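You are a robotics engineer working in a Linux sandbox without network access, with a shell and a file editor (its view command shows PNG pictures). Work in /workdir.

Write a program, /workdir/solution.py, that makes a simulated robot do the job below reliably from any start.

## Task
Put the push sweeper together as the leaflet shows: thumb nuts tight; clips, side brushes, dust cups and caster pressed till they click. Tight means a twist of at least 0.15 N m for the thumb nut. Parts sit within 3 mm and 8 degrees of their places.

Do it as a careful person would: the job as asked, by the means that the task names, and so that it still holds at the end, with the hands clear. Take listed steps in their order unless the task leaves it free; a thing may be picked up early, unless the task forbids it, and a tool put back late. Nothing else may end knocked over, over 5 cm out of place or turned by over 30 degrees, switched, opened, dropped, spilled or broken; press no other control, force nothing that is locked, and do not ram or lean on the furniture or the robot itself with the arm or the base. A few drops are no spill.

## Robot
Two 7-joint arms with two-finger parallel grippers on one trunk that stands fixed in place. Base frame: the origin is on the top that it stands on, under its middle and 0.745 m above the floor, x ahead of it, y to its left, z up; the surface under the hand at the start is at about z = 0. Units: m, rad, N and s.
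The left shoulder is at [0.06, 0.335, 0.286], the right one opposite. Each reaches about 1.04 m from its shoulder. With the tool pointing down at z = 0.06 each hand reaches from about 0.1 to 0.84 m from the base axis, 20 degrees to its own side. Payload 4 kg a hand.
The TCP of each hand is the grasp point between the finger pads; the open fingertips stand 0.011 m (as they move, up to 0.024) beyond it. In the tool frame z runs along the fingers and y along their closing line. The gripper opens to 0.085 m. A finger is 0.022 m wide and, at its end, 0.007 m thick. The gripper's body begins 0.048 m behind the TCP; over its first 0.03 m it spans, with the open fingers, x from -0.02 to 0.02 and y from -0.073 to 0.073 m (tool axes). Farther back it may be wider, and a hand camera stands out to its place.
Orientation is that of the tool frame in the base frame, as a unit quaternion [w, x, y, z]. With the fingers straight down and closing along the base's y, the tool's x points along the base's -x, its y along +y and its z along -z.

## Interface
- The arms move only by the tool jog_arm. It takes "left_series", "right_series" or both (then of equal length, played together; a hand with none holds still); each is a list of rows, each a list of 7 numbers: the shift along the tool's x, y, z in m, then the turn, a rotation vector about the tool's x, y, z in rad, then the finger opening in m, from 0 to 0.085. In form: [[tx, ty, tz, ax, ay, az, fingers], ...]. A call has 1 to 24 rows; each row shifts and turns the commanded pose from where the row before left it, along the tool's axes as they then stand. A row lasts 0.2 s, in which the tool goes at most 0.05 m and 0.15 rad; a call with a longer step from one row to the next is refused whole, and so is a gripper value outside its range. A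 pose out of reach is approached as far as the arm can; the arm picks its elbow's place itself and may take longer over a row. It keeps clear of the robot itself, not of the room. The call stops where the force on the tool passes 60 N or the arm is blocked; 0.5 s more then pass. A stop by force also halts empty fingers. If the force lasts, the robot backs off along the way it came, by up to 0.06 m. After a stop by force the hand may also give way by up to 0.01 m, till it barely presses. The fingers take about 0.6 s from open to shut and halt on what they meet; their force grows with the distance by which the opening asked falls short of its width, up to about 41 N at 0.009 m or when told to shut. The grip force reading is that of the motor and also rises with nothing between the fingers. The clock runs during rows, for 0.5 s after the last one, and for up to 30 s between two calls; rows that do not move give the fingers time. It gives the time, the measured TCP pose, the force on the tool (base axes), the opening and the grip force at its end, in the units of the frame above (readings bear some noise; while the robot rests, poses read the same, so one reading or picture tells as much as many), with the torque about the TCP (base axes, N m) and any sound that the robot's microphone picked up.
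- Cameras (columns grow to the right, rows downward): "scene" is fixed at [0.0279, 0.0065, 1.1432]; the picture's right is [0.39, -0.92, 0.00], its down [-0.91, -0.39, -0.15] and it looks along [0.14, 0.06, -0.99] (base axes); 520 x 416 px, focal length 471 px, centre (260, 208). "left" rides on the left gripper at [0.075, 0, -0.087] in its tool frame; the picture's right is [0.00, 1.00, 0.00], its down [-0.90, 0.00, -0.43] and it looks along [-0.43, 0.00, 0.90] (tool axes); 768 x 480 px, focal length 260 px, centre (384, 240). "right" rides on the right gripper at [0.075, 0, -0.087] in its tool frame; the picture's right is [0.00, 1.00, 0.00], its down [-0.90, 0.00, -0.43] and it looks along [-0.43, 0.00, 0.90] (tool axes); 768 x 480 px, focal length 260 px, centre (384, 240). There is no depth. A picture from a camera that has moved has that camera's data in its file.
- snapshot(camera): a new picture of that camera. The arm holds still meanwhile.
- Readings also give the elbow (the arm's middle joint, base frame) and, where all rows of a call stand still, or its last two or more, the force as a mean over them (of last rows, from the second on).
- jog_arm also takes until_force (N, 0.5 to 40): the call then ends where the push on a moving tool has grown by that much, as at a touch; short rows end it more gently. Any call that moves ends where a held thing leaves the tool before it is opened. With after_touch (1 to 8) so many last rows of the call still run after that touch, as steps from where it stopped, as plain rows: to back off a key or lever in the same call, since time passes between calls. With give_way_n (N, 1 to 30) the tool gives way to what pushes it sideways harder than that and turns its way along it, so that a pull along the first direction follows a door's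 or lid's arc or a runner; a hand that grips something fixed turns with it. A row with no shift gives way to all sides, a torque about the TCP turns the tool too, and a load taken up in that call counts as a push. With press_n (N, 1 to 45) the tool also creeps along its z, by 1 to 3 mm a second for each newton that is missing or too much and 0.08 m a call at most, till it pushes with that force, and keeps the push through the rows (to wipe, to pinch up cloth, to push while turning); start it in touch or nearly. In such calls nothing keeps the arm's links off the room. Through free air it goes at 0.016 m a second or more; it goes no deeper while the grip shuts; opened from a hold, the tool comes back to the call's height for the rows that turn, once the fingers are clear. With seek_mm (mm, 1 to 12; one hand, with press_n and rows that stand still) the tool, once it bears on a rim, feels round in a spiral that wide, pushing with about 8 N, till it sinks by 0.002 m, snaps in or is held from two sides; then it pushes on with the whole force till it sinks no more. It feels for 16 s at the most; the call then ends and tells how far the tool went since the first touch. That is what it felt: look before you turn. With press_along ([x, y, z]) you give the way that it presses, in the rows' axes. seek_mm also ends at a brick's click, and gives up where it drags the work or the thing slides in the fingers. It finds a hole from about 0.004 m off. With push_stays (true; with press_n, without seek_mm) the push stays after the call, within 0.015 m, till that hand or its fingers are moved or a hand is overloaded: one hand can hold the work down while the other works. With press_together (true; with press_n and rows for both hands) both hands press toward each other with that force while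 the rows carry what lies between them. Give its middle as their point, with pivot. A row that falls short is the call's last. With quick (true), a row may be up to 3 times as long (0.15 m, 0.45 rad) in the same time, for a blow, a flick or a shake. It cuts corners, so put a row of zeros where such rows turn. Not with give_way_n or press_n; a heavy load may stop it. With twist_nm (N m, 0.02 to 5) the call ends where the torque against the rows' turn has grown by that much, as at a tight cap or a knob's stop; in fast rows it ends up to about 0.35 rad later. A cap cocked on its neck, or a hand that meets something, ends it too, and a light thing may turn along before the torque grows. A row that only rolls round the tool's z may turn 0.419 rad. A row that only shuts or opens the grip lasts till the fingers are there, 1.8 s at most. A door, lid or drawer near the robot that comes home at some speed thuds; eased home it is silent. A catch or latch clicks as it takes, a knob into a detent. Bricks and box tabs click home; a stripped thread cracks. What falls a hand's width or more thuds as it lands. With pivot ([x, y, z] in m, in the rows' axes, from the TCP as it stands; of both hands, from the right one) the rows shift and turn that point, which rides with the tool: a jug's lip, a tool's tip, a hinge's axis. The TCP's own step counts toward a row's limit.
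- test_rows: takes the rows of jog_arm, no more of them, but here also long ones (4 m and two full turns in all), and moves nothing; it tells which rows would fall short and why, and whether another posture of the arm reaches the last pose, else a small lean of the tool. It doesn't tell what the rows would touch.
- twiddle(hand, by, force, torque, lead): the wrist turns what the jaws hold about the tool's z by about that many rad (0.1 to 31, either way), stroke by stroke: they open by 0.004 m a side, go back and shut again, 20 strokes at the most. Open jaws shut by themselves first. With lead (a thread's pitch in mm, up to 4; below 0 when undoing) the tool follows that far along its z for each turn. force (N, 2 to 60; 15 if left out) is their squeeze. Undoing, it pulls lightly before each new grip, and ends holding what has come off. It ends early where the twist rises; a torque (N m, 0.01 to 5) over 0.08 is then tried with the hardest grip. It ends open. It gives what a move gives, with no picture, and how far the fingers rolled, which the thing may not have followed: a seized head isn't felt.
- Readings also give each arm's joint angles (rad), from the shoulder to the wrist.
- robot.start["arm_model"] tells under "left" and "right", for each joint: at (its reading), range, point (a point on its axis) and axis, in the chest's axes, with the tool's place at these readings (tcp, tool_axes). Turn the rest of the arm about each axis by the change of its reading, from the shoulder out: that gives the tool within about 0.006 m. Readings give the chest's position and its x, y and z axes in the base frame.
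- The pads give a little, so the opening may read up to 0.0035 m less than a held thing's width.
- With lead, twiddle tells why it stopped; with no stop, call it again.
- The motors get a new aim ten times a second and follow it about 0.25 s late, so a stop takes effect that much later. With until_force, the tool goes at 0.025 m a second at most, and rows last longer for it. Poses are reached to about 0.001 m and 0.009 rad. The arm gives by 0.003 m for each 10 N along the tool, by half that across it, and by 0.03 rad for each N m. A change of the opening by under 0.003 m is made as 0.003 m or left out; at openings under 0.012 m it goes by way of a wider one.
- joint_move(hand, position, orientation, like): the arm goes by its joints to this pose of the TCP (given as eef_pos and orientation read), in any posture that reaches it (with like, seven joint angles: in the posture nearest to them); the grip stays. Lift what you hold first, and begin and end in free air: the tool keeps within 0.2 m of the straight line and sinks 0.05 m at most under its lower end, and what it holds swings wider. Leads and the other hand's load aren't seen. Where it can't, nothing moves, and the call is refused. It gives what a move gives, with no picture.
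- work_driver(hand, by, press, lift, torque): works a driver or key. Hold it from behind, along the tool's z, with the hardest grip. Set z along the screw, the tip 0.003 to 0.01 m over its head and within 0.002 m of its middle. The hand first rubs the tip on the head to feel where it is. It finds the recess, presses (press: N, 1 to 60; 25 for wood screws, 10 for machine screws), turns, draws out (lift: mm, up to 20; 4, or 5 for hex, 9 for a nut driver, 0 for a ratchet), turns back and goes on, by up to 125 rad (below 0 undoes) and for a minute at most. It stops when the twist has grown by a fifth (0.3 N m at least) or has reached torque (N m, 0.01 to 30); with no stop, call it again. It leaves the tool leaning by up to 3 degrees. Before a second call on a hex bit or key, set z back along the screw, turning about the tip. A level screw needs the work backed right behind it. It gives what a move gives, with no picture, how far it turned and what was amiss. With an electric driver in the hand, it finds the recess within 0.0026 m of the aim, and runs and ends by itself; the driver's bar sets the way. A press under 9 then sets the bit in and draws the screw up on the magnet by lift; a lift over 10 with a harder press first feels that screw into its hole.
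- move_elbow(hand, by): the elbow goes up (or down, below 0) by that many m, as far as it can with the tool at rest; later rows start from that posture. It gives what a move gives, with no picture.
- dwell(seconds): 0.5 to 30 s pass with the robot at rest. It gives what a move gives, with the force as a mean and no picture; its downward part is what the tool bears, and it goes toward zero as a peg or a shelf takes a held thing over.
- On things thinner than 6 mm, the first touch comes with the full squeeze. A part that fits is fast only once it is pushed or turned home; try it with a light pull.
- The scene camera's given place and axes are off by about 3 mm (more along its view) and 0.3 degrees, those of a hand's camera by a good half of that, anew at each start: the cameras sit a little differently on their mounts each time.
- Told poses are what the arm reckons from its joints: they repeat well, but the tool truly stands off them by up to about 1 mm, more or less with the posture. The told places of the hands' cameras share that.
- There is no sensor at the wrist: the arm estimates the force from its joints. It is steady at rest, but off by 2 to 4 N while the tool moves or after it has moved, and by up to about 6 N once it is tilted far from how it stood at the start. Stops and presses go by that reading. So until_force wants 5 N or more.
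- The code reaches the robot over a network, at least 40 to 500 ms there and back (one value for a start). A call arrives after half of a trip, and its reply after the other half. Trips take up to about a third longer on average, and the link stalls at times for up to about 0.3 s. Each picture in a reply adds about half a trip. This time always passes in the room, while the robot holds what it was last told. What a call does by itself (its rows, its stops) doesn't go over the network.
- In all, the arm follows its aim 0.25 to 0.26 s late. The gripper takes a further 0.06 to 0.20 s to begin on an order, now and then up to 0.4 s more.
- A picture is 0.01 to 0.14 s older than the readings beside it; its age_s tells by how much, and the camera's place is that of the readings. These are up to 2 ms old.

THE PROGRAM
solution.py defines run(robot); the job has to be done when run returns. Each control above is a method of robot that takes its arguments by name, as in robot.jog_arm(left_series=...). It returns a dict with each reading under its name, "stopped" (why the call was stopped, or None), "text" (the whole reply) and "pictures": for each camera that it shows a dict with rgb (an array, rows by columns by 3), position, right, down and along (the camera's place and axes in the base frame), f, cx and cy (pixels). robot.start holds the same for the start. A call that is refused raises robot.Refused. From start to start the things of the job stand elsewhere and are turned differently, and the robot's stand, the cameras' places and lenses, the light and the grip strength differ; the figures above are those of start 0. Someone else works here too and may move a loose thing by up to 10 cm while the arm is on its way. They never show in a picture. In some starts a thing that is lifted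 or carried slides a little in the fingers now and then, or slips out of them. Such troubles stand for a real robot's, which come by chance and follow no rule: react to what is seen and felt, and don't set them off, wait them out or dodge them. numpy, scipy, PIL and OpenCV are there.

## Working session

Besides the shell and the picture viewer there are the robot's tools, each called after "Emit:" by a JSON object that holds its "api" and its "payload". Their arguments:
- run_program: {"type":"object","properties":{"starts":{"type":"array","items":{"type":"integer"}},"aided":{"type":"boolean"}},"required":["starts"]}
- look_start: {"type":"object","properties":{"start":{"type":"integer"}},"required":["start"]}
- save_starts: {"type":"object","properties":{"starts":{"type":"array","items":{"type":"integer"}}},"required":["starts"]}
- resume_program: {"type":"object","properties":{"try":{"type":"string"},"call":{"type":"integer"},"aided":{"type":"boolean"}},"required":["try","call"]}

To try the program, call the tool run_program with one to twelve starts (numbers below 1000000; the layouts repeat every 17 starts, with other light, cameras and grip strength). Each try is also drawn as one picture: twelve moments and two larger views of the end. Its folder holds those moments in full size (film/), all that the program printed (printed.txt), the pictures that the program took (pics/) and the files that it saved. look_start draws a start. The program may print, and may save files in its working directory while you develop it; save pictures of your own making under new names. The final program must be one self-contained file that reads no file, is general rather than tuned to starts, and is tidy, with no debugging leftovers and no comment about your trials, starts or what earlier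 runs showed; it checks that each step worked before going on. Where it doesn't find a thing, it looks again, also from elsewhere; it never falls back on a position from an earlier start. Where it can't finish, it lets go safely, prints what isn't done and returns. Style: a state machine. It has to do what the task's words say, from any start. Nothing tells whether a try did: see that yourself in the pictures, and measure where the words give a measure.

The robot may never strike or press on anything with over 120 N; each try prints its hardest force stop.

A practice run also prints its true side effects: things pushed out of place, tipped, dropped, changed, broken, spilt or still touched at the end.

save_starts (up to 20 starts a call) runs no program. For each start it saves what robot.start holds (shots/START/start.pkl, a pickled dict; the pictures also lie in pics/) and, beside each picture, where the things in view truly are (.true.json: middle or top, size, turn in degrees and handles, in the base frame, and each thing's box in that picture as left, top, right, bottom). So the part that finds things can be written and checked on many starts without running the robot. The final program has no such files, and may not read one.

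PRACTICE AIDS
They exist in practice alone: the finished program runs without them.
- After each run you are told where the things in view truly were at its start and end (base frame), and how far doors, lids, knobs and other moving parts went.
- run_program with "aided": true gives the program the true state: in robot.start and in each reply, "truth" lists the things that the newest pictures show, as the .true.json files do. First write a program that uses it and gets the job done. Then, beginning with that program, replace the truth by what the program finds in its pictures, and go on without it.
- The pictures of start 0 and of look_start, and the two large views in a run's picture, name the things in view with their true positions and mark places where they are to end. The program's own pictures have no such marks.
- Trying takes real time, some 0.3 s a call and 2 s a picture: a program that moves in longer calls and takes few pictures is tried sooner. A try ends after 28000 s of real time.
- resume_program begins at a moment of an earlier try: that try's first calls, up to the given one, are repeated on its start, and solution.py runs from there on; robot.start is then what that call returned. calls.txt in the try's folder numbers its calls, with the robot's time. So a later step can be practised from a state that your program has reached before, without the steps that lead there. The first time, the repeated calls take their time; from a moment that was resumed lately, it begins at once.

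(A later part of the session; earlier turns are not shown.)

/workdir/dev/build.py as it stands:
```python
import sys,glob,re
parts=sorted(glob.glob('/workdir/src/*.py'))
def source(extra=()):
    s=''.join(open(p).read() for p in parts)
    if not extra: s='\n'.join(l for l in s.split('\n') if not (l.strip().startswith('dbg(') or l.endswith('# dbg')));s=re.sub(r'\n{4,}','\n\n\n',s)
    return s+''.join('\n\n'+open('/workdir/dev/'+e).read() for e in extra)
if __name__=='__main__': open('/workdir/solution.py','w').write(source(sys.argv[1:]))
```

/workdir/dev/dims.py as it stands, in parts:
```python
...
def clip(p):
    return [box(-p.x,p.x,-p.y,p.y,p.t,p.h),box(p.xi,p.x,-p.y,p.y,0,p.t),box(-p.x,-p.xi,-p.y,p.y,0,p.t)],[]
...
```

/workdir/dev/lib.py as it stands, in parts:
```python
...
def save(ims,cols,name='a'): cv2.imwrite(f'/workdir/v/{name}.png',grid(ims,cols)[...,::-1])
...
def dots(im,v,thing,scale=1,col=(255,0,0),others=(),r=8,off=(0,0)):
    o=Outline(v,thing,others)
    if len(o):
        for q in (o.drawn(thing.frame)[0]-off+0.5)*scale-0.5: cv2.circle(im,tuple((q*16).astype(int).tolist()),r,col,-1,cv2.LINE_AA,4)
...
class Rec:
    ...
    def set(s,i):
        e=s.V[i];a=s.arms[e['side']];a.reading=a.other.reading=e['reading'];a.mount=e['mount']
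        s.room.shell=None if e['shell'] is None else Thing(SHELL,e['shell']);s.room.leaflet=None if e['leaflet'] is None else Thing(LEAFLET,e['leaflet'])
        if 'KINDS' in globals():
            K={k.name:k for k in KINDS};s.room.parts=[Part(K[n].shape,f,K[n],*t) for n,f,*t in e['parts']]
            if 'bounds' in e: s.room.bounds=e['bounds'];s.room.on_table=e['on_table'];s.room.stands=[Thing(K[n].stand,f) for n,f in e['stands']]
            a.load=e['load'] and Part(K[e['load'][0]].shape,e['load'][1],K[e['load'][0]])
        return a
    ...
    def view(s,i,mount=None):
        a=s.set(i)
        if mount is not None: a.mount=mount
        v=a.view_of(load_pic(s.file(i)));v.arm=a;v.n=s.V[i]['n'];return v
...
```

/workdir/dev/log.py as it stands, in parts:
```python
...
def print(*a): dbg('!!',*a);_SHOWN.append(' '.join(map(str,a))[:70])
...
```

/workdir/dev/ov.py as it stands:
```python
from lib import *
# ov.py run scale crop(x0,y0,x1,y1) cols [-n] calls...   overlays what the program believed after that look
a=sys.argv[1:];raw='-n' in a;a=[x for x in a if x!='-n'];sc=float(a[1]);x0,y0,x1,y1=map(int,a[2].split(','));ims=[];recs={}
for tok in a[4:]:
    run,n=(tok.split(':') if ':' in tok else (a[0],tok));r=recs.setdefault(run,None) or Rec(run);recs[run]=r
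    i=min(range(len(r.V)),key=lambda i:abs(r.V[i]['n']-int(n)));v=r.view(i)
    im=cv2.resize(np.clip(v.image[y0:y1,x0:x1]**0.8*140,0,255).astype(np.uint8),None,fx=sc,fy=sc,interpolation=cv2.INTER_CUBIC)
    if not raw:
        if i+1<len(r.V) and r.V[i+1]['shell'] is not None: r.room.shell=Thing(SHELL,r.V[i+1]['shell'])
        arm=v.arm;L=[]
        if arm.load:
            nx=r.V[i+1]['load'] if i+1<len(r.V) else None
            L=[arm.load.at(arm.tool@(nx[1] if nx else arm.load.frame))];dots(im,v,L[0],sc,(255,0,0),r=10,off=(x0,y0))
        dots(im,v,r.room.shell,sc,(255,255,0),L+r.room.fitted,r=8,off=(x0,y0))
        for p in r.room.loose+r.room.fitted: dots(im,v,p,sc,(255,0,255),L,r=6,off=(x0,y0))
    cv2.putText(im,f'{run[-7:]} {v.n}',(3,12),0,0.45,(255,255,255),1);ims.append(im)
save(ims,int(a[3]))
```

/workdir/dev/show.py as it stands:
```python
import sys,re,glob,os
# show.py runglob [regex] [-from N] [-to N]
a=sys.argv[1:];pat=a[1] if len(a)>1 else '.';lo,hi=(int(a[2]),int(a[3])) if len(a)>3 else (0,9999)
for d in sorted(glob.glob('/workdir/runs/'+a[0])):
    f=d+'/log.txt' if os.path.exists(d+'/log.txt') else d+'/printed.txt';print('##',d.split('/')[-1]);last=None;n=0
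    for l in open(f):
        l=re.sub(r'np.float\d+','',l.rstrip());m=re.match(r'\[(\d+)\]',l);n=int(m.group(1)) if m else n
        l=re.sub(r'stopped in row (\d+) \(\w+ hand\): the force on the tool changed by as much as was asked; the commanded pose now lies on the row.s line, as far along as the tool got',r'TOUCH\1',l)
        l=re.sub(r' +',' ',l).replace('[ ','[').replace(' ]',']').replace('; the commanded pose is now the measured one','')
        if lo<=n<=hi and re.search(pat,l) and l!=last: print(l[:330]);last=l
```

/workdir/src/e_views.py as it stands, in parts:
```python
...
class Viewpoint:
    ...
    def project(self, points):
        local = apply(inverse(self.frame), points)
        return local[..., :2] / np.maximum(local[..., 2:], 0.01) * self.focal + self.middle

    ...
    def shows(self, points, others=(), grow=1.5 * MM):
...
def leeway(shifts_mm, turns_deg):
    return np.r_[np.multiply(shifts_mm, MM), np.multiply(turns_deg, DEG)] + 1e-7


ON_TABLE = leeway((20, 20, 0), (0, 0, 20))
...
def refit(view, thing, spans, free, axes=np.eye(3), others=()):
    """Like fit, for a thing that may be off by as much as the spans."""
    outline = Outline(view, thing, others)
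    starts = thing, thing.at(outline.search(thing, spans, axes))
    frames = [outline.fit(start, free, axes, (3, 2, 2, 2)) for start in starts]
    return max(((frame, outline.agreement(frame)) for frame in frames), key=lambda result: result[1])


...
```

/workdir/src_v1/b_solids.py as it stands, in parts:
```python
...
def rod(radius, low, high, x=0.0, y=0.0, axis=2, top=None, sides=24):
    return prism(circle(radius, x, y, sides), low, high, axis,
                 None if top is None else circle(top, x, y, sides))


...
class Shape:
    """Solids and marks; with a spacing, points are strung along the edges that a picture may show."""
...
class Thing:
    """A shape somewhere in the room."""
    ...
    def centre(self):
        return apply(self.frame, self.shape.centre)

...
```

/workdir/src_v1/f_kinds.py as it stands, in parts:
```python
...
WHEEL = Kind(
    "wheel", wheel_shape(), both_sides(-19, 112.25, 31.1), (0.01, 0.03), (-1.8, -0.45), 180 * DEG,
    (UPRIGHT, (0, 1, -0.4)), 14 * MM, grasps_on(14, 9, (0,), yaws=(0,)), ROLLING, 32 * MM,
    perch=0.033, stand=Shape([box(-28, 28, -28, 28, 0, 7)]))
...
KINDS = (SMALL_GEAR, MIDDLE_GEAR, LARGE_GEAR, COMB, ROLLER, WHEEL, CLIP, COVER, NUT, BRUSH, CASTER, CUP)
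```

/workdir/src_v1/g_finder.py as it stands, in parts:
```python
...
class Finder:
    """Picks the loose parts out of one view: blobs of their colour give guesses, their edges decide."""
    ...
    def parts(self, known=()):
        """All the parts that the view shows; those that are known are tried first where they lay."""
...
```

View /workdir/runs/013_start1/film.png

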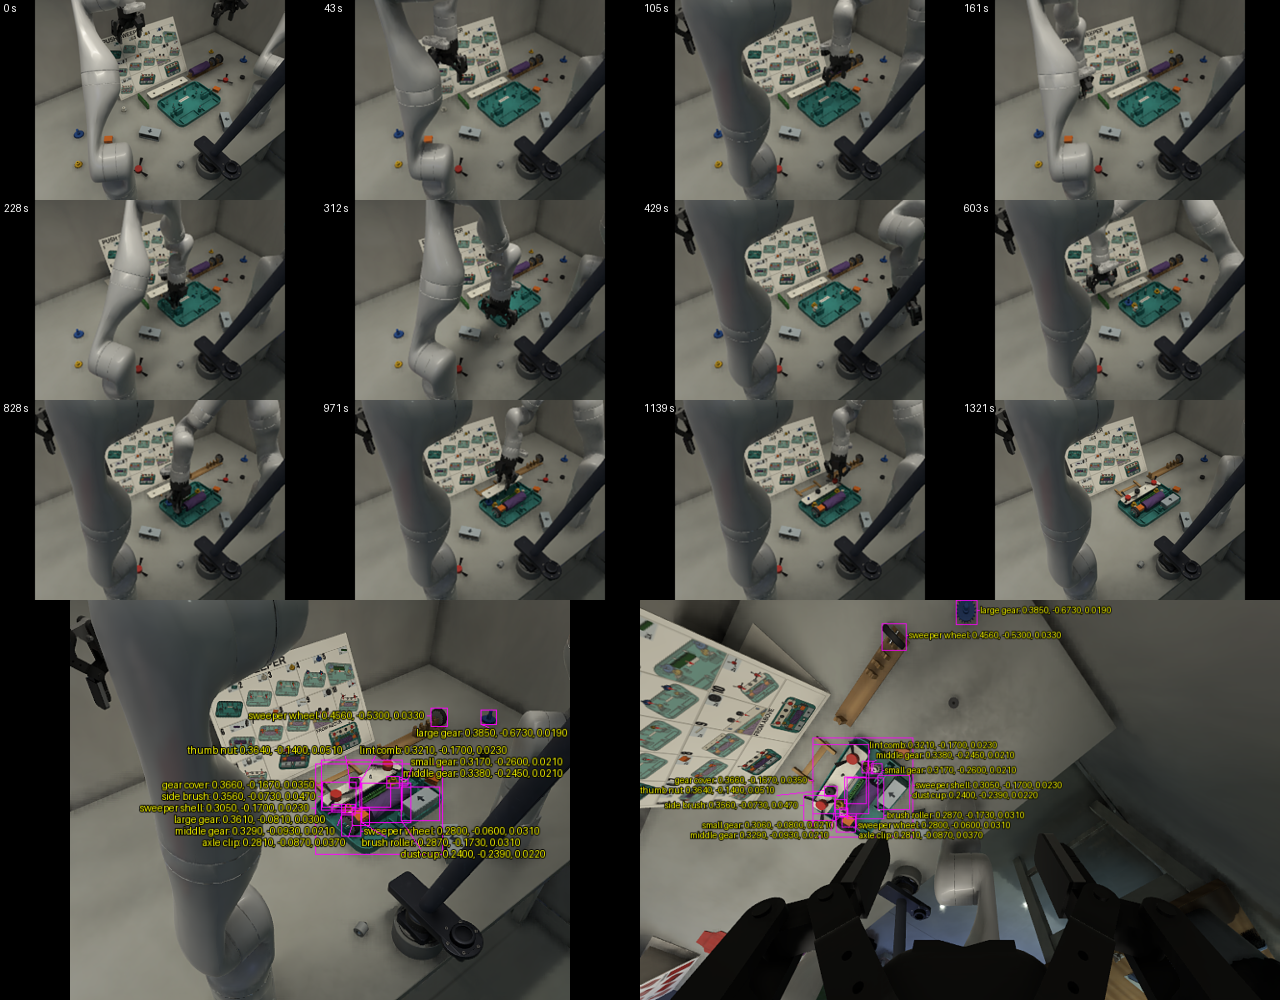

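```bash
cd /workdir && python dev/show.py '013_start1' '.' 0 330 | grep -v probe | cut -c1-170 | head -120
```

```text
## 013_start1
[0] GET_BEARINGS 0.0
[2] SURVEY 3.6
[13] calibrated left 4 [0.38 -0.86 -2.24] [0.9 -0.2 1.7] 0.8
[13] notice ['clip0.96', 'side 0.44', 'dust 0.70', 'wheel0.46', 'small0.77', 'caste0.36', 'caste0.35']
[13] notice ['dust 0.49']
[13] notice ['dust 0.83', 'dust 0.81', 'side 0.75', 'side 0.73', 'thumb0.82', 'caste0.39']
[13] notice ['dust 0.84']
[15] notice ['side 0.90', 'dust 0.82', 'clip0.90', 'large0.78', 'comb0.67', 'cover0.79', 'wheel0.37', 'thumb0.84', 'small0.67', 'caste0.62', 'thumb0.53', 'small0.37']
[17] notice ['side 0.87', 'dust 0.81', 'thumb0.79', 'thumb0.77', 'rolle0.64', 'wheel0.56', 'wheel0.55', 'caste0.62']
[19] notice ['thumb0.86', 'side 0.85', 'cover0.57', 'caste0.66', 'caste0.65', 'caste0.39']
[29] calibrated right 4 [-0.38 -0.91 -3.79] [0.6 -6.8 15.1] 0.84
[29] notice ['clip0.97', 'middl0.74', 'dust 0.78', 'wheel0.51', 'small0.78', 'caste0.39', 'caste0.35']
[29] notice ['dust 0.78']
[29] notice ['dust 0.87', 'dust 0.85', 'clip0.82', 'side 0.73', 'thumb0.86', 'caste0.44', 'caste0.39', 'caste0.37']
[29] notice ['dust 0.89']
[31] notice ['middl0.84', 'large0.81', 'wheel0.72', 'wheel0.63', 'thumb0.89', 'small0.84', 'thumb0.61', 'caste0.41']
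[33] notice ['thumb0.85', 'middl0.83', 'small0.83', 'large0.80', 'wheel0.76', 'clip0.93', 'side 0.93', 'rolle0.71', 'wheel0.61']
[35] notice ['thumb0.78', 'large0.82', 'small0.83']
[35] [('small gear', (0.78)), ('small gear', (0.83)), ('middle gear', (0.83)), ('large gear', (0.78)), ('large gear', (0.82)), ('comb', (0.67)), ('roller', (0.71)), ('whe
[35] CHOOSE 136.9
[35] PLAN small gear left 0.56 [0.006 0.09 0.011] [0.454 0.106 0.01] tilt 0
[35] PICK 136.9
[39] notice ['comb0.79', 'clip0.76', 'large0.73', 'small0.65']
[39] seen 0.65 [-2.53 2.56 0.] [-0. -0. -5.3]
[41] close 0.67 [-0.06 0.18 0.11] [0. 0. 3.4]
[42] down [-1.18 -0.52 -0.1] [0.2 -0.1 0.1] [-0.4 0. 0.8]
[43] width 13.2 33.6 [-0.3 0. 1.2]
[44] load 0.5 [-0.24 -0.28 -0.21] [-0.3 0.1 -1.] 13.2
[45] ALIGN 161.4
[47] load 0.6 [0.12 0.16 0.05] [-0. -0.8 0.1] 13.2
[47] shell 0.74 [0.02 0.51 -0.15] [0.1 0.2 -0.]
[49] load 0.63 [-0.02 0.08 0.01] [0.2 0.8 -0.1] 13.2
[49] shell 0.74 [0.2 0.23 0.08] [-0. -0.1 0.]
[50] INSERT 176.0
[51] noise zero [0.1 -0.1 0.1] [0. 0. 0.]
[52] noise zero [0.1 -0.1 0.1] [0. 0. 0.]
[53] noise zero [0.1 -0.1 0.1] [0. 0. 0.]
[54] noise zero [0.1 -0.1 0.1] [0. 0. 0.]
[55] noise up [-0.03 -0.02 -3.3] [-0. 0.1 -0.]
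[56] noise down [0.1 0. 0.3] [0. 0. 0.]
[57] noise up [-0.02 0.08 -2.5] [0. 0. 0.]
[58] noise down [0. -0.1 0.1] [0. 0. 0.]
[59] noise up [0.27 -0.02 -3.3] [0. 0. 0.]
[60] noise down [0.3 0. -0.] [0.1 0. -0.]
[61] noise up [0.28 -0.11 -3.1] [-0. 0.1 -0.]
[62] noise down [0.2 0. -0.3] [0. 0. 0.]
[63] noise up [0.38 -0.01 -2.8] [-0.1 -0. 0.]
[64] noise down [0.4 0.01 0.4] [0.1 0. -0.]
[65] noise up [0.27 -0.22 -3.5] [-0. 0.1 -0.]
[66] noise down [0.4 -0.3 -0.5] [-0. 0.1 -0.]
[67] noise x+0.2 [0.5 -0.2 -0.7] [-0. 0.1 -0.]
[68] noise x+0.2 [0.5 -0.2 -0.6] [-0. 0.1 -0.]
[69] noise x+0.2 [0.5 -0.2 -0.6] [-0. 0.1 -0.]
[70] noise x+0.2 [0.5 -0.2 -0.6] [-0. 0.1 -0.]
[71] noise x+0.2 [0.5 -0.2 -0.6] [-0. 0.1 -0.]
[72] noise x+0.2 [1.1 0.32 0.69] [-0. 0.1 -0.]
[73] noise updown [1.1 0.11 -0.31] [-0. 0.1 -0.]
[74] noise updown [1.1 0.12 -0.01] [-0. 0.1 -0.]
[75] noise updown [1.2 0.12 -0.21] [-0. 0.1 -0.]
[78] load 0.62 [1.09 0.09 -1.1] [0.2 -0.4 -0.1] 13.2
[78] shell 0.74 [-0.02 0.14 -0.06] [-0. 0.1 0.1]
[81] load 0.63 [-0.54 0.09 0.07] [0.1 -0.2 -0.1] 13.2
[81] shell 0.75 [-0.17 -0.19 0.11] [-0. 0. 0.]
[84] load 0.66 [0.11 0.07 0.03] [0.2 0.2 -0.1] 13.2
[84] shell 0.74 [0.06 -0.09 0.05] [0. -0.1 -0.1]
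[87] load 0.67 [0.02 0.07 -0.02] [0.1 -0.3 0.] 13.2
[87] shell 0.75 [0.28 0.09 -0.11] [0. 0.1 -0.1]
[90] load 0.69 [0.98 0.04 -0.85] [0.1 0. -0.] 13.2
[90] shell 0.75 [-0.01 -1.15 0.03] [-0. -0. 0.]
[93] load 0.66 [0.03 0.04 0.16] [0.1 0.2 -0.] 13.2
[93] shell 0.75 [0.1 0.01 0.01] [-0. -0. 0.]
[96] load 0.68 [-0.99 0.06 0.82] [0.2 -0. -0.1] 13.2
[96] shell 0.75 [-1.2 0.57 -0.01] [-0. 0.1 0.4]
[99] load 0.74 [0.29 -0.01 -0.8] [0. -0.3 -0.] 13.2
[99] shell 0.74 [-0.38 -0.44 0.15] [0. 0. 0.]
[102] load 0.71 [0.09 0.01 0.15] [0.1 0.3 -0.1] 13.2
[102] shell 0.76 [0.31 -0.06 -0.] [0. -0.1 -0.]
[105] load 0.69 [0.1 0.01 0.01] [-0. -0.1 0.] 13.2
[105] shell 0.74 [0.58 -1.15 0.03] [0. 0. -0.1]
[108] load 0.68 [-0.1 0.03 0.06] [0.1 -0.1 -0.] 13.2
[108] shell 0.75 [-0.47 0.34 -0.08] [-0. -0. 0.2]
[109] down at [0.13 0.05 1.63] F [0.1 2.3 9.] ['']
[110] load 0.68 [0.09 0.01 0.14] [-0. -0.1 0.] 13.2
[110] shell 0.77 [-0.43 0.05 -0.16] [0. 0. 0.1]
[110] CHECK 252.6
[114] shell 0.75 [-0.35 -0.38 0.01] [-0. 0. 0.1]
[114] placed 0.75 [-0.09 0.13 0.24] [-0.5 -0.2 2.]
[114] CHOOSE 258.4
[114] PLAN small gear right 2.94 staged [0.117 -0.455 0.01] tilt 30
[114] PICK 258.4
[119] notice ['clip0.69', 'small0.81']
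[119] seen 0.81 [-2.67 0.99 0.] [-0. 0. -0.4]
[121] close 0.71 [0.44 0.51 -0.06] [0. 0. 0.]
[122] down [1.14 -0.68 -0.95] [-0.1 -0.1 0.1] [0.1 -0.1 0.2]
[123] width 13.2 33.6 [0.5 -0.3 1.3]
[124] load 0.63 [-0.06 0.02 -0.07] [-0. 0. -1.3] 13.2
[125] SET_ASIDE 280.7
[129] load 0.7 [-1.86 -0.13 -1.03] [0. -0. -0.2] 12.7
[131] set down None [-0.11 -0.16 -0.11] [-0.2 -0.1 -0.5] [-0.4 0. 0.]
[134] notice ['small0.80', 'side 0.68', 'dust 0.53', 'thumb0.40']
[134] CHOOSE 295.9
[134] PLAN small gear left 0.66 [0.006 -0.09 0.011] [0.181 0.009 0.01] tilt 0
[134] PICK 295.9
[140] notice ['small0.77']
[140] seen 0.77 [-0.08 -0.98 -0.] [0. -0. 0.7]
[142] close 0.79 [0.27 -0.12 0.11] [0. -0. 0.2]
[143] down [0.69 -0.16 0.3] [-0.1 -0.1 0.2] [1.2 1.2 1.]
[144] width 13.7 34.1 [1.2 1.2 1.1]
[145] load 0.71 [-0.02 0.02 0.03] [-0. -0. 0.2] 13.7
[146] ALIGN 321.4
[148] load 0.73 [-0.72 0.26 -0.65] [0.1 0. 0.1] 13.7
[148] shell 0.79 [0.29 0.4 -0.13] [0. 0.1 -0.]
[150] load 0.75 [0.13 0.18 -0.31] [0.1 -0.7 0.1] 13.7
[150] shell 0.76 [0.04 0.06 -0.04] [0. -0. 0.]
[151] INSERT 328.9
[154] load 0.77 [0.06 0.21 -0.01] [0.1 -0.5 0.1] 13.7
[154] shell 0.78 [0.02 -0.21 0.] [0. 0.1 0.]
[155] down at [0.35 -0.49 0.67] F [-0.1 1.6 4.8] ['']
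[156] load 0.78 [-0.17 -0.1 -0.49] [-0.1 0.1 -0.] 13.7
```

```bash
cd /workdir && cat dev/t13.py dev/t14.py dev/t15.py && python dev/show.py '013*' 'PLAN (wheel|cover|roller|caster)' | cut -c1-150
```

```text
from lib import *
import lib;lib.dbg=lambda *a:None
# detections of the survey views, independent of each other
def work(name):
    r=Rec(name);first=min(i for i,e in enumerate(r.V) if any(p[2] for p in e['parts']) or e['load']);out=[]
    mounts={e['side']:e['mount'] for e in r.V[:first]};shell=r.V[first]['shell']
    for i in range(2,min(first,17)):
        v=r.view(i,mounts[r.V[i]['side']]);r.room.shell=Thing(SHELL,shell);t=time.time()
        for p in Finder(v,[Thing(SHELL_BULK,shell)]).parts(): out.append((i,p.kind.name,p.frame,p.score,p.seen_from))
    return out
if __name__=='__main__':
    from multiprocessing import Pool
    cv2.setNumThreads(1)
    names=sys.argv[1:];t=time.time()
    pickle.dump(dict(zip(names,Pool(2).map(work,names))),open('/tmp/det.pkl','wb'));print(time.time()-t)
from lib import *
K={k.name:k for k in KINDS}
for name,dets in pickle.load(open('/tmp/det.pkl','rb')).items():
    s=int(name.split('start')[1])%17;cl=[]
    for i,k,f,sc,d in dets:
        c=apply(f,K[k].shape.centre)
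        for q in cl:
            if q[0]==k and norm(q[1]-c)<0.01:q[2].append((sc,d));break
        else: cl.append((k,c,[(sc,d)]))
    print(name)
    for k in K:
        T=[np.array(t['centre']) for t in truth(s,TN.get(k,k))]
        print('  ',k[:8].ljust(8),' | '.join(('*' if any(norm(t-q[1])<0.012 for t in T) else '')+f'{len(q[2])}x{max(q[2])[0]:.2f}@{max(q[2])[1]:.2f}' for q in sorted(cl,key=lambda q:-len(q[2])) if q[0]==k),'MISS'*sum(not any(norm(t-q[1])<0.012 and q[0]==k for q in cl) for t in T))
from lib import *
# crops round a true thing in the survey views: t15 name run...
name=sys.argv[1];ims=[];K={k.name:k for k in KINDS}[name];D=pickle.load(open('/tmp/det.pkl','rb'))
for run in sys.argv[2:]:
    r=Rec(run);T=truth(int(run.split('start')[1])%17,TN.get(name,name));c=np.array(T[0]['centre']);n=0
    for i in range(2,17):
        v=r.view(i);
        if n<4 and v.shows(c[None])[0] and norm(c-v.eye)<0.5:
            p=v.project(c).astype(int);R=110;im=np.pad(canvas(v),((R,R),(R,R),(0,0)))[p[1]:p[1]+2*R,p[0]:p[0]+2*R].copy();n+=1
            for j,k,f,sc,d in D[run]:
                if j==i and k==name: dots(im,v,Thing(K.shape,f),1,(255,0,0),r=6,off=p-R);cv2.putText(im,f'{sc:.2f}',(3,30),0,0.5,(255,255,0),1)
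            cv2.putText(im,f'{run[-6:]} {i}',(3,12),0,0.45,(255,255,255),1);ims.append(im)
save(ims,6)
## 013_start1
[347] PLAN roller right 1.7 [-0.019 0. 0.031] [0.457 -0.373 0.033] tilt 10
[403] PLAN wheel right 0.35 [-0.019 0.112 0.031] [0.457 -0.532 0.033] tilt 0
[406] PLAN wheel right 0.34 [-0.019 0.112 0.031] [0.459 -0.476 0.026] tilt 0
[459] PLAN wheel right 0.75 [-0.019 -0.112 0.031] [0.455 -0.528 0.033] tilt 0
[529] PLAN cover right 1.23 [0.061 0. 0.032] [0.453 -0.153 0.013] tilt 10
## 013_start2
[339] PLAN roller left 0.53 [-0.019 0. 0.031] [0.452 -0.086 0.033] tilt 10
[396] PLAN wheel right 0.37 [-0.019 -0.112 0.031] [0.452 -0.195 0.033] tilt 0
[451] PLAN wheel right 1.41 [-0.019 0.112 0.031] [0.449 -0.246 0.033] tilt 10
## 013_start4
[358] PLAN roller right 2.02 [-0.019 0. 0.031] [0.461 -0.293 0.021] tilt 10
[363] PLAN roller right 2.02 [-0.019 0. 0.031] [0.451 -0.289 0.033] tilt 10
[418] PLAN wheel right 0.36 [-0.019 0.112 0.031] [0.31 -0.18 0.033] tilt 10
[429] PLAN wheel right 0.62 [-0.019 0.112 0.031] [0.369 -0.144 0.026] tilt 10
[527] PLAN cover right 0.82 [0.061 0. 0.032] [0.46 -0.07 0.013] tilt 10
## 013_start5
[343] PLAN roller right 1.51 [-0.019 0. 0.031] [0.448 -0.179 0.033] tilt 10
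[419] PLAN wheel right 0.32 [-0.019 -0.112 0.031] [0.433 -0.335 0.033] tilt 0
[424] PLAN wheel left 0.33 [-0.019 0.112 0.031] [0.388 -0.006 0.026] tilt 0
[428] PLAN wheel right 1.23 [-0.019 -0.112 0.031] [0.414 -0.437 0.033] tilt 10
[482] PLAN wheel right 0.49 [-0.019 0.112 0.031] [0.442 -0.396 0.033] tilt 0
## 013_start7
[328] PLAN roller right 1.76 [-0.019 0. 0.031] [0.392 -0.125 0.033] tilt 10
[334] PLAN roller right 1.72 [-0.019 0. 0.031] [0.393 -0.124 0.033] tilt 10
[339] PLAN roller right 1.69 [-0.019 0. 0.031] [0.394 -0.123 0.033] tilt 10
[344] PLAN roller right 1.73 [-0.019 0. 0.031] [0.398 -0.129 0.021] tilt 10
[349] PLAN roller right 1.73 [-0.019 0. 0.031] [0.393 -0.124 0.033] tilt 10
[402] PLAN wheel right 0.34 [-0.019 -0.112 0.031] [0.395 -0.281 0.033] tilt 0
[456] PLAN wheel right 0.46 [-0.019 0.112 0.031] [0.398 -0.231 0.033] tilt 0
[537] PLAN cover left 0.98 [0.061 0. 0.032] [0.399 0.072 0.013] tilt 10
[543] PLAN cover left 0.7 [0.061 0. 0.032] [0.399 0.095 0.013] tilt 0
[546] PLAN cover left 0.73 [0.061 0. 0.032] [0.399 0.133 0.013] tilt 0
[549] PLAN cover left 0.72 [0.061 0. 0.032] [0.399 0.111 0.013] tilt 0
```

```bash
cd /workdir/dev && python ov.py 013_start2 2 230,90,540,330 2 -n 399 402 013_start1:409 013_start7:405
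```

```text
(no output)
```

View /workdir/v/a.png

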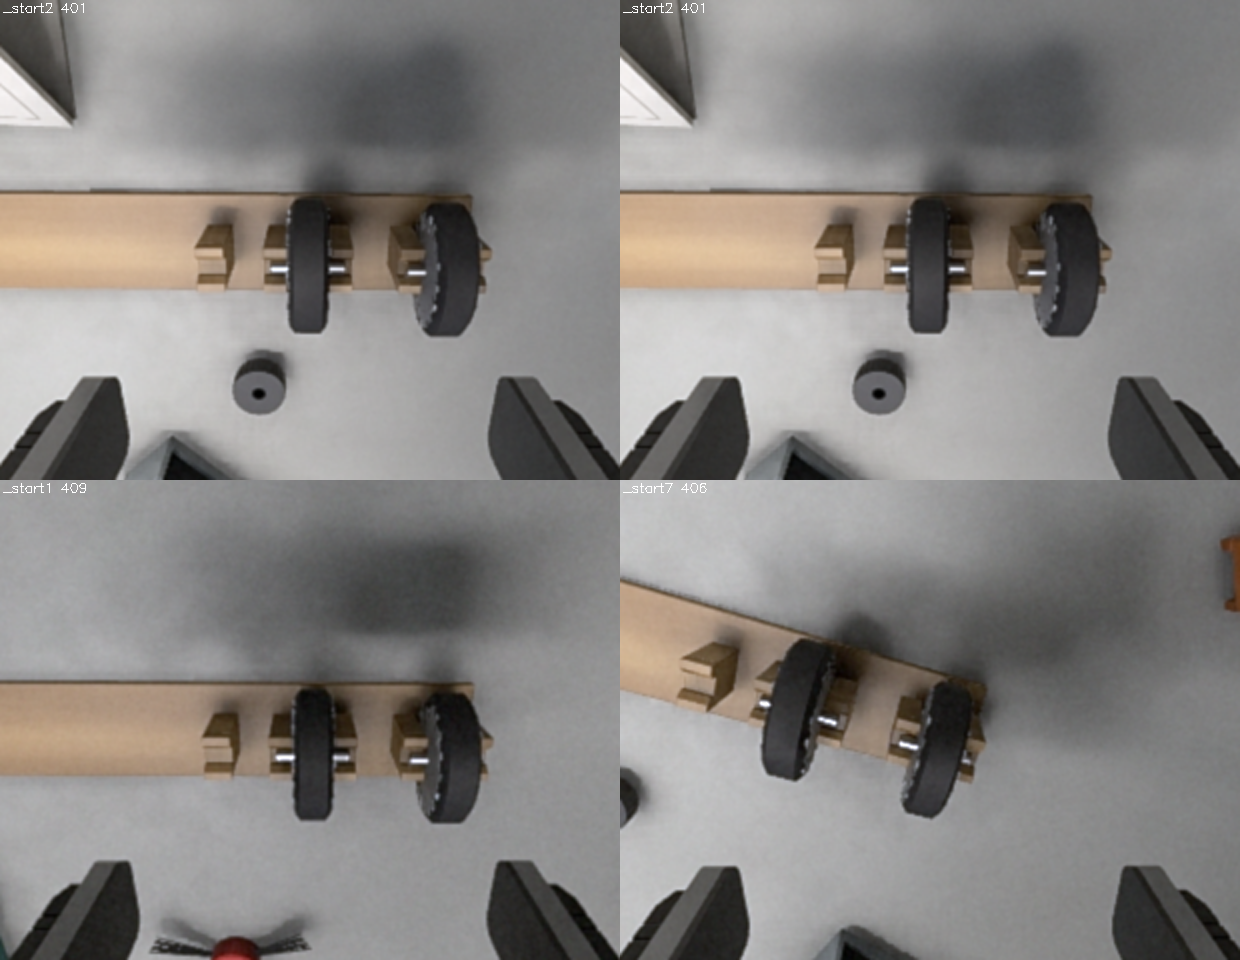

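```bash
cd /workdir/dev && cat > t17.py <<'EOF'
from lib import *
K={k.name:k for k in KINDS}
data=[]
for run,n in (('013_start2',401),('013_start1',409),('013_start7',406),('013_start2',455),('013_start7',460)):
    r=Rec(run);i=min(range(len(r.V)),key=lambda i:abs(r.V[i]['n']-n))
    for j in (i,i+1):
        v=r.view(j);r.set(i+1)
        ps=[p for p in Finder(r.view(i),[]).parts() if p.kind is WHEEL]
        for p in ps:
            if v.shows(p.centre[None])[0]: data.append((v,p.frame))
def shape(R,w,r2,w2,L): return Shape([rod(R,-w,w,axis=1,sides=32),rod(r2,-w2,-w,axis=1),rod(r2,w,w2,axis=1),rod(3,-L,-w2,axis=1),rod(3,w2,L,axis=1)],[],1.5)
def score(*a):
    s=shape(*a);out=[]
    for v,f in data:
        f=f.copy();f[2,3]=0.033
        out.append(refit(v,Thing(s,f),leeway((2,2,0),(0,0,3)),ON_TABLE)[1])
    return np.mean(out)
p=[26,5.5,23,7,14.5];best=score(*p);print(len(data),best)
for it in range(2):
    for k in range(5):
        for d in (0.5,-0.5):
            while True:
                q=list(p);q[k]+=d
                if q[1]>=q[3]:break
                s=score(*q)
                if s<=best:break
                p,best=q,s
    print(p,best)
old=[refit(v,Thing(WHEEL.shape,f),leeway((2,2,0),(0,0,3)),ON_TABLE)[1] for v,f in data];print('old',np.mean(old))
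s=shape(*p);ims=[]
for v,f in data[:12]:
    f=f.copy();f[2,3]=0.033;f,a=refit(v,Thing(s,f),leeway((2,2,0),(0,0,3)),ON_TABLE);c=v.project(f[:3,3]).astype(int);R=55
    im=cv2.resize(np.pad(np.clip(v.image**0.6*170,0,255).astype(np.uint8),((R,R),(R,R),(0,0)))[c[1]:c[1]+2*R,c[0]:c[0]+2*R],None,fx=3,fy=3,interpolation=cv2.INTER_CUBIC)
    dots(im,v,Thing(s,f),3,(255,0,0),r=8,off=c-R);cv2.putText(im,f'{a:.2f}',(3,14),0,0.5,(255,255,0),1);ims.append(im)
save(ims[:8],4)
EOF
python t17.py
```

```text
16 0.587355528824262
[26, 5.0, 24.0, 7, 14.0] 0.6341139679637062
[26, 5.0, 24.0, 7, 14.0] 0.6341139679637062
old 0.6601938640125662
```

View /workdir/v/a.png

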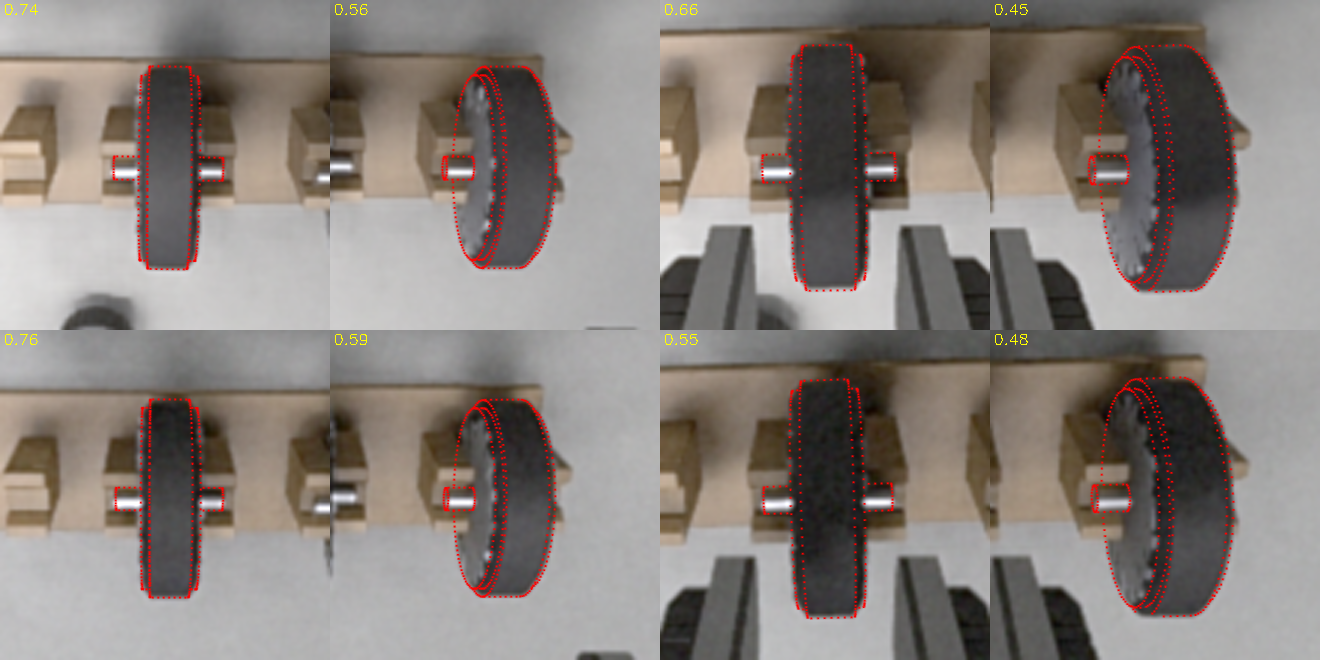

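```bash
cd /workdir && cat dev/e4.py dev/e3.py | cut -c1-220; python dev/show.py '012*' 'twiddle|nut |turn|PLAN thumb' | cut -c1-260 | head -40; python dev/show.py '013_start1' '.' 570 612 | cut -c1-260 | head -40
```

```text
_ins=Job.insert
def _insert(self):
    arm=self.plan.arm
    if not hasattr(self,'did'):
        self.did=1;T=arm.tool
        def show(w): dbg('  noise',w,off(arm.tool,T))
        for k in range(4): arm.jog(np.zeros((2,6)));show('zero')
        for k in range(6):
            arm.jog([[0,0,-.001,0,0,0]]*3);show('up');arm.jog([[0,0,.001,0,0,0]]*3);show('down')
        for k in range(6): arm.jog([[.0002,0,0,0,0,0]]);show('x+0.2')
        for k in range(3): arm.jog([[0,0,-.001,0,0,0]]*3+[[0,0,.001,0,0,0]]*3+[[0]*6]*6);show('updown')
    return _ins(self)
Job.insert=_insert
def run(robot):
    room=Room();L,R=Arm(robot,'left',room),Arm(robot,'right',room);L.other,R.other=R,L
    for a in (L,R):
        c,r=a.chain.beads(a.posture[None],FULL_OPEN);room.widen(c[0],r);room.widen(a.chain.shoulder,0.1)
    views=[a.view_of(robot.start['pictures'][a.side]) for a in (L,R)]
    f,_=find_shell(views);room.shell=Thing(SHELL,f);room.leaflet=Thing(LEAFLET,find_leaflet(views,f)[0])
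    room.widen(room.shell.corners,0.1);room.widen(room.leaflet.corners,0.0);room.widen(np.zeros(3),0.2)
    cells,_=table_grid(0.03)
    want=np.exp(-(norm(cells-f[:3,3])/0.5)**2)*(np.minimum(norm(cells-L.chain.shoulder*(1,1,0)),norm(cells-R.chain.shoulder*(1,1,0)))<0.75)
    want*=np.all([t.distance(cells+EZ*0.01)>0.01 for t in [room.shell,room.leaflet,POLE]],0)*((cells-room.leaflet.frame[:3,3])@room.leaflet.frame[:3,0]<0.2)
    cells,want=cells[want>0.1],want[want>0.1]
    def sight(v):
        d=norm(cells-v.eye);ok=(d<0.55)&(v.eye[2]/d>0.6);ok[ok]=v.shows(cells[ok],grow=0.015);return ok
    for a in (L,R): a.slide(shifted(a.tool,EZ*(0.38-a.tool[2,3])))
    for a in (R,L):
        a.other.park()
        for k in range(3):
            q,T=a.postures_about(1500,(0.28,0.34),(-0.5,0.5));ok=a.margin(q)>0;q,T=q[ok][:100],T[ok][:100]
            g=[want@sight(Viewpoint(t@CAMERA,a.blockers(p,t,FULL_OPEN))) for p,t in zip(q,T)]
            a.travel(T[np.argmax(g)]);v=a.look();want[sight(v)]*=0.1
            print(a.side,ok.sum(),round(max(g)),round(want.sum()),a.reading['time'],(a.posture-q[np.argmax(g)]).round(2))
        views=[]
        for z,yaw in ((0.16,0),(0.10,90),(0.16,180),(0.10,270)):
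            T=np.array([f@flat_pose(0,0,(yaw+d)*DEG)@pose((0.02,0,z),DOWN) for d in (0,-20,20,-40,40)])
            q,s=a.chain.solve(T);ok=(s>0.1)&(a.margin(q)>0)
            if ok.any(): a.travel(T[ok.argmax()]);views.append(a.look())
        f,_=find_shell(views)
        a.mount,ag=calibrate(views,Thing(SHELL,f),a.mount)
        print(a.side,len(views),(a.mount[:3,3]/MM).round(2),(turn_of(a.mount)/MM).round(1),round(ag,2))
## 012_start0
## 012_start1
[287] PLAN thumb nut right 0.27 [0.061 -0.027 0.037] [0.281 -0.529 0.008] tilt 0
[304] twiddle at [-1.48 0.92 8.32] F [-0.7 0.9 -0.2] ['fingers rolled: 16.406', 'strokes: 6']
[306] twiddle at [-2.02 -0.06 6.32] F [-0.1 1. -0.5] ['fingers rolled: 12.566', 'strokes: 5']
[311] PLAN thumb nut left 3.57 staged [0.093 -0.054 0.008] tilt 45
[331] PLAN thumb nut right 0.25 [0.061 0.027 0.037] [0.18 0.029 0.008] tilt 0
setback: no grasp on the thumb nut can be reached
## 012_start2
[272] PLAN thumb nut left 0.31 [0.061 0.027 0.037] [0.516 0.413 0.008] tilt 0
[289] twiddle at [0.92 2.52 6.33] F [-0.7 -1.6 1.9] ['fingers rolled: 14.312', 'strokes: 6']
[291] twiddle at [1.39 3.83 4.43] F [1.3 -2. 1.7] ['fingers rolled: 12.566', 'strokes: 5']
[296] PLAN thumb nut right 0.38 [0.061 -0.027 0.037] [0.379 -0.171 0.008] tilt 0
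[314] twiddle at [-0.45 -0.49 3.51] F [-0.8 -1.2 0.6] ['fingers rolled: 17.628', 'strokes: 6']
[316] twiddle at [1.11 1.15 2.41] F [-0.9 -1.3 0.5] ['fingers rolled: 12.566', 'strokes: 5']
## 012_start3
[303] PLAN thumb nut right 0.6 [0.061 -0.027 0.037] [0.278 -0.366 0.008] tilt 10
[308] PLAN thumb nut right 6.24 [0.061 0.027 0.037] [0.141 0.036 0.012] tilt 60
[314] PLAN thumb nut right 0.55 [0.061 -0.027 0.037] [0.14 0.054 0.008] tilt 10
[331] twiddle at [0.75 -2.17 13.87] F [0. -0.7 1.] ['fingers rolled: 1.92', 'strokes: 2', 'stopped: the grip shut on nothing']
[333] twiddle at [0.75 -2.17 13.87] F [-0.1 -0.7 1.] ['fingers rolled: 0.0', 'strokes: 0', 'stopped: the jaws are shut, and hold nothing']
setback: no grasp on the thumb nut can be reached
## 012_start4
## 013_start1
[571] probe cover [-0.25 0.05] got [-0.31 0.02] z -2.79 [-1.2 1.4 -0.4]
[572] load 0.96 [-0.34 -0.16 0.38] [0. 0.1 0.] 46.0
[572] shell 0.86 [-0.16 0.22 -0.35] [0.1 0. -0.1]
[574] probe cover [-0.94 0.96] got [-0.78 0.8] z -2.64 [-0.5 1.8 -0.5]
[575] load 0.95 [0.2 0.12 -0.16] [-0. -0.1 0.] 46.0
[575] shell 0.88 [0.17 -0.17 0.29] [-0.1 -0. 0.1]
[577] probe cover [0. 0.] got [-0.21 0.08] z -2.84 [-0.8 1.5 -0.9]
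[578] load 0.96 [-0.06 0.1 -0.1] [-0. -0.1 0.] 46.0
[578] shell 0.83 [-0.08 0.25 -0.01] [0. -0. 0.]
[579] down at [-0.19 -0.19 0.17] F [-0.7 1.1 4.8] ['']
[580] load 0.92 [0.23 0.14 -0.03] [0. 0.1 0.1] 46.0
[580] shell 0.84 [-0.02 -0.28 0.09] [-0. 0. -0.]
[580] CHECK 1017.3
[584] shell 0.83 [-0.21 -0.11 0.04] [0. -0. 0.]
[584] placed 0.96 [0.1 0.25 0.07] [-0. -0.1 0.1]
[584] CHOOSE 1022.0
[584] PLAN thumb nut right 0.53 [0.061 -0.027 0.037] [0.169 0.193 0.008] tilt 10
[584] PICK 1022.0
[587] notice ['side 0.80', 'caste0.48']
[587] CHOOSE 1028.1
[587] PLAN thumb nut left 2.96 [0.061 0.027 0.037] [0.094 -0.058 0.008] tilt 30
[587] PICK 1028.1
[593] notice ['thumb0.74', 'dust 0.50', 'wheel0.48', 'caste0.66']
[593] seen 0.74 [-1.49 2.91 0.] [0. 0. -0.7]
[595] close 0.84 [0.05 0.58 0.06] [-0. -0. -0.1]
[596] down [0.33 -0.14 0.18] [-0.2 0.4 -0.1] [-1.4 0.6 3.4]
[597] width 24.799999999999997 34.1 [-1.3 0.5 3.4]
[598] load 0.83 [-0.09 0.05 -0.22] [-0. 0.2 0.3] 24.8
[599] ALIGN 1057.6
[602] load 0.53 [-0.27 -0.06 0.04] [-0.1 0.2 0.] 24.8
[602] shell 0.0 [0. 0. 0.] [0. 0. 0.]
[604] load 0.62 [0.2 -0.09 0.11] [-0.1 0.4 0.1] 24.8
[604] shell 0.65 [0.18 -1.52 -0.18] [0.1 -0.1 0.7]
[605] INSERT 1067.0
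[606] down at [0.59 -0.58 9.41] F [-1. -0.7 4.2] ['']
[607] load 0.61 [-0.79 -0.1 0.76] [-0.1 -0.3 0.] 24.8
[607] shell 0.65 [-0.2 0.14 0.1] [-0. -0. 0.]
[607] TIGHTEN 1068.7
[608] twiddle at [3.3 -0.86 8.] F [0.2 -0.9 1.3] ['fingers rolled: 0.367', 'strokes: 2', 'stopped: the twist at the wrist rose to the torque asked for']
```

```bash
cd /workdir && grep -h -i -B1 -A1 'refus' runs/013_start2/calls.txt runs/013_start4/calls.txt runs/013_start7/calls.txt | cut -c1-330 | head -30; head -c 600 runs/013_start2/calls.txt
```

```text
1 2.3 s jog_arm
2 3.7 s jog_arm
3 11.5 s joint_move
4 13.4 s joint_move
5 17.9 s joint_move
6 18.1 s snapshot
7 23.8 s joint_move
8 24.0 s snapshot
9 29.9 s joint_move
10 30.1 s snapshot
11 35.7 s joint_move
12 36.0 s snapshot
13 57.0 s joint_move
14 57.3 s snapshot
15 63.1 s joint_move
16 63.3 s snapshot
17 75.2 s joint_move
18 81.8 s joint_move
19 82.0 s snapshot
20 88.8 s joint_move
21 93.5 s joint_move
22 100.4 s joint_move
23 100.6 s snapshot
24 115.3 s joint_move
25 115.5 s snapshot
26 121.0 s joint_move
27 121.3 s snapshot
28 127.0 s joint_move
29 127.3 s snapshot
30 143.6 s joint_move
```

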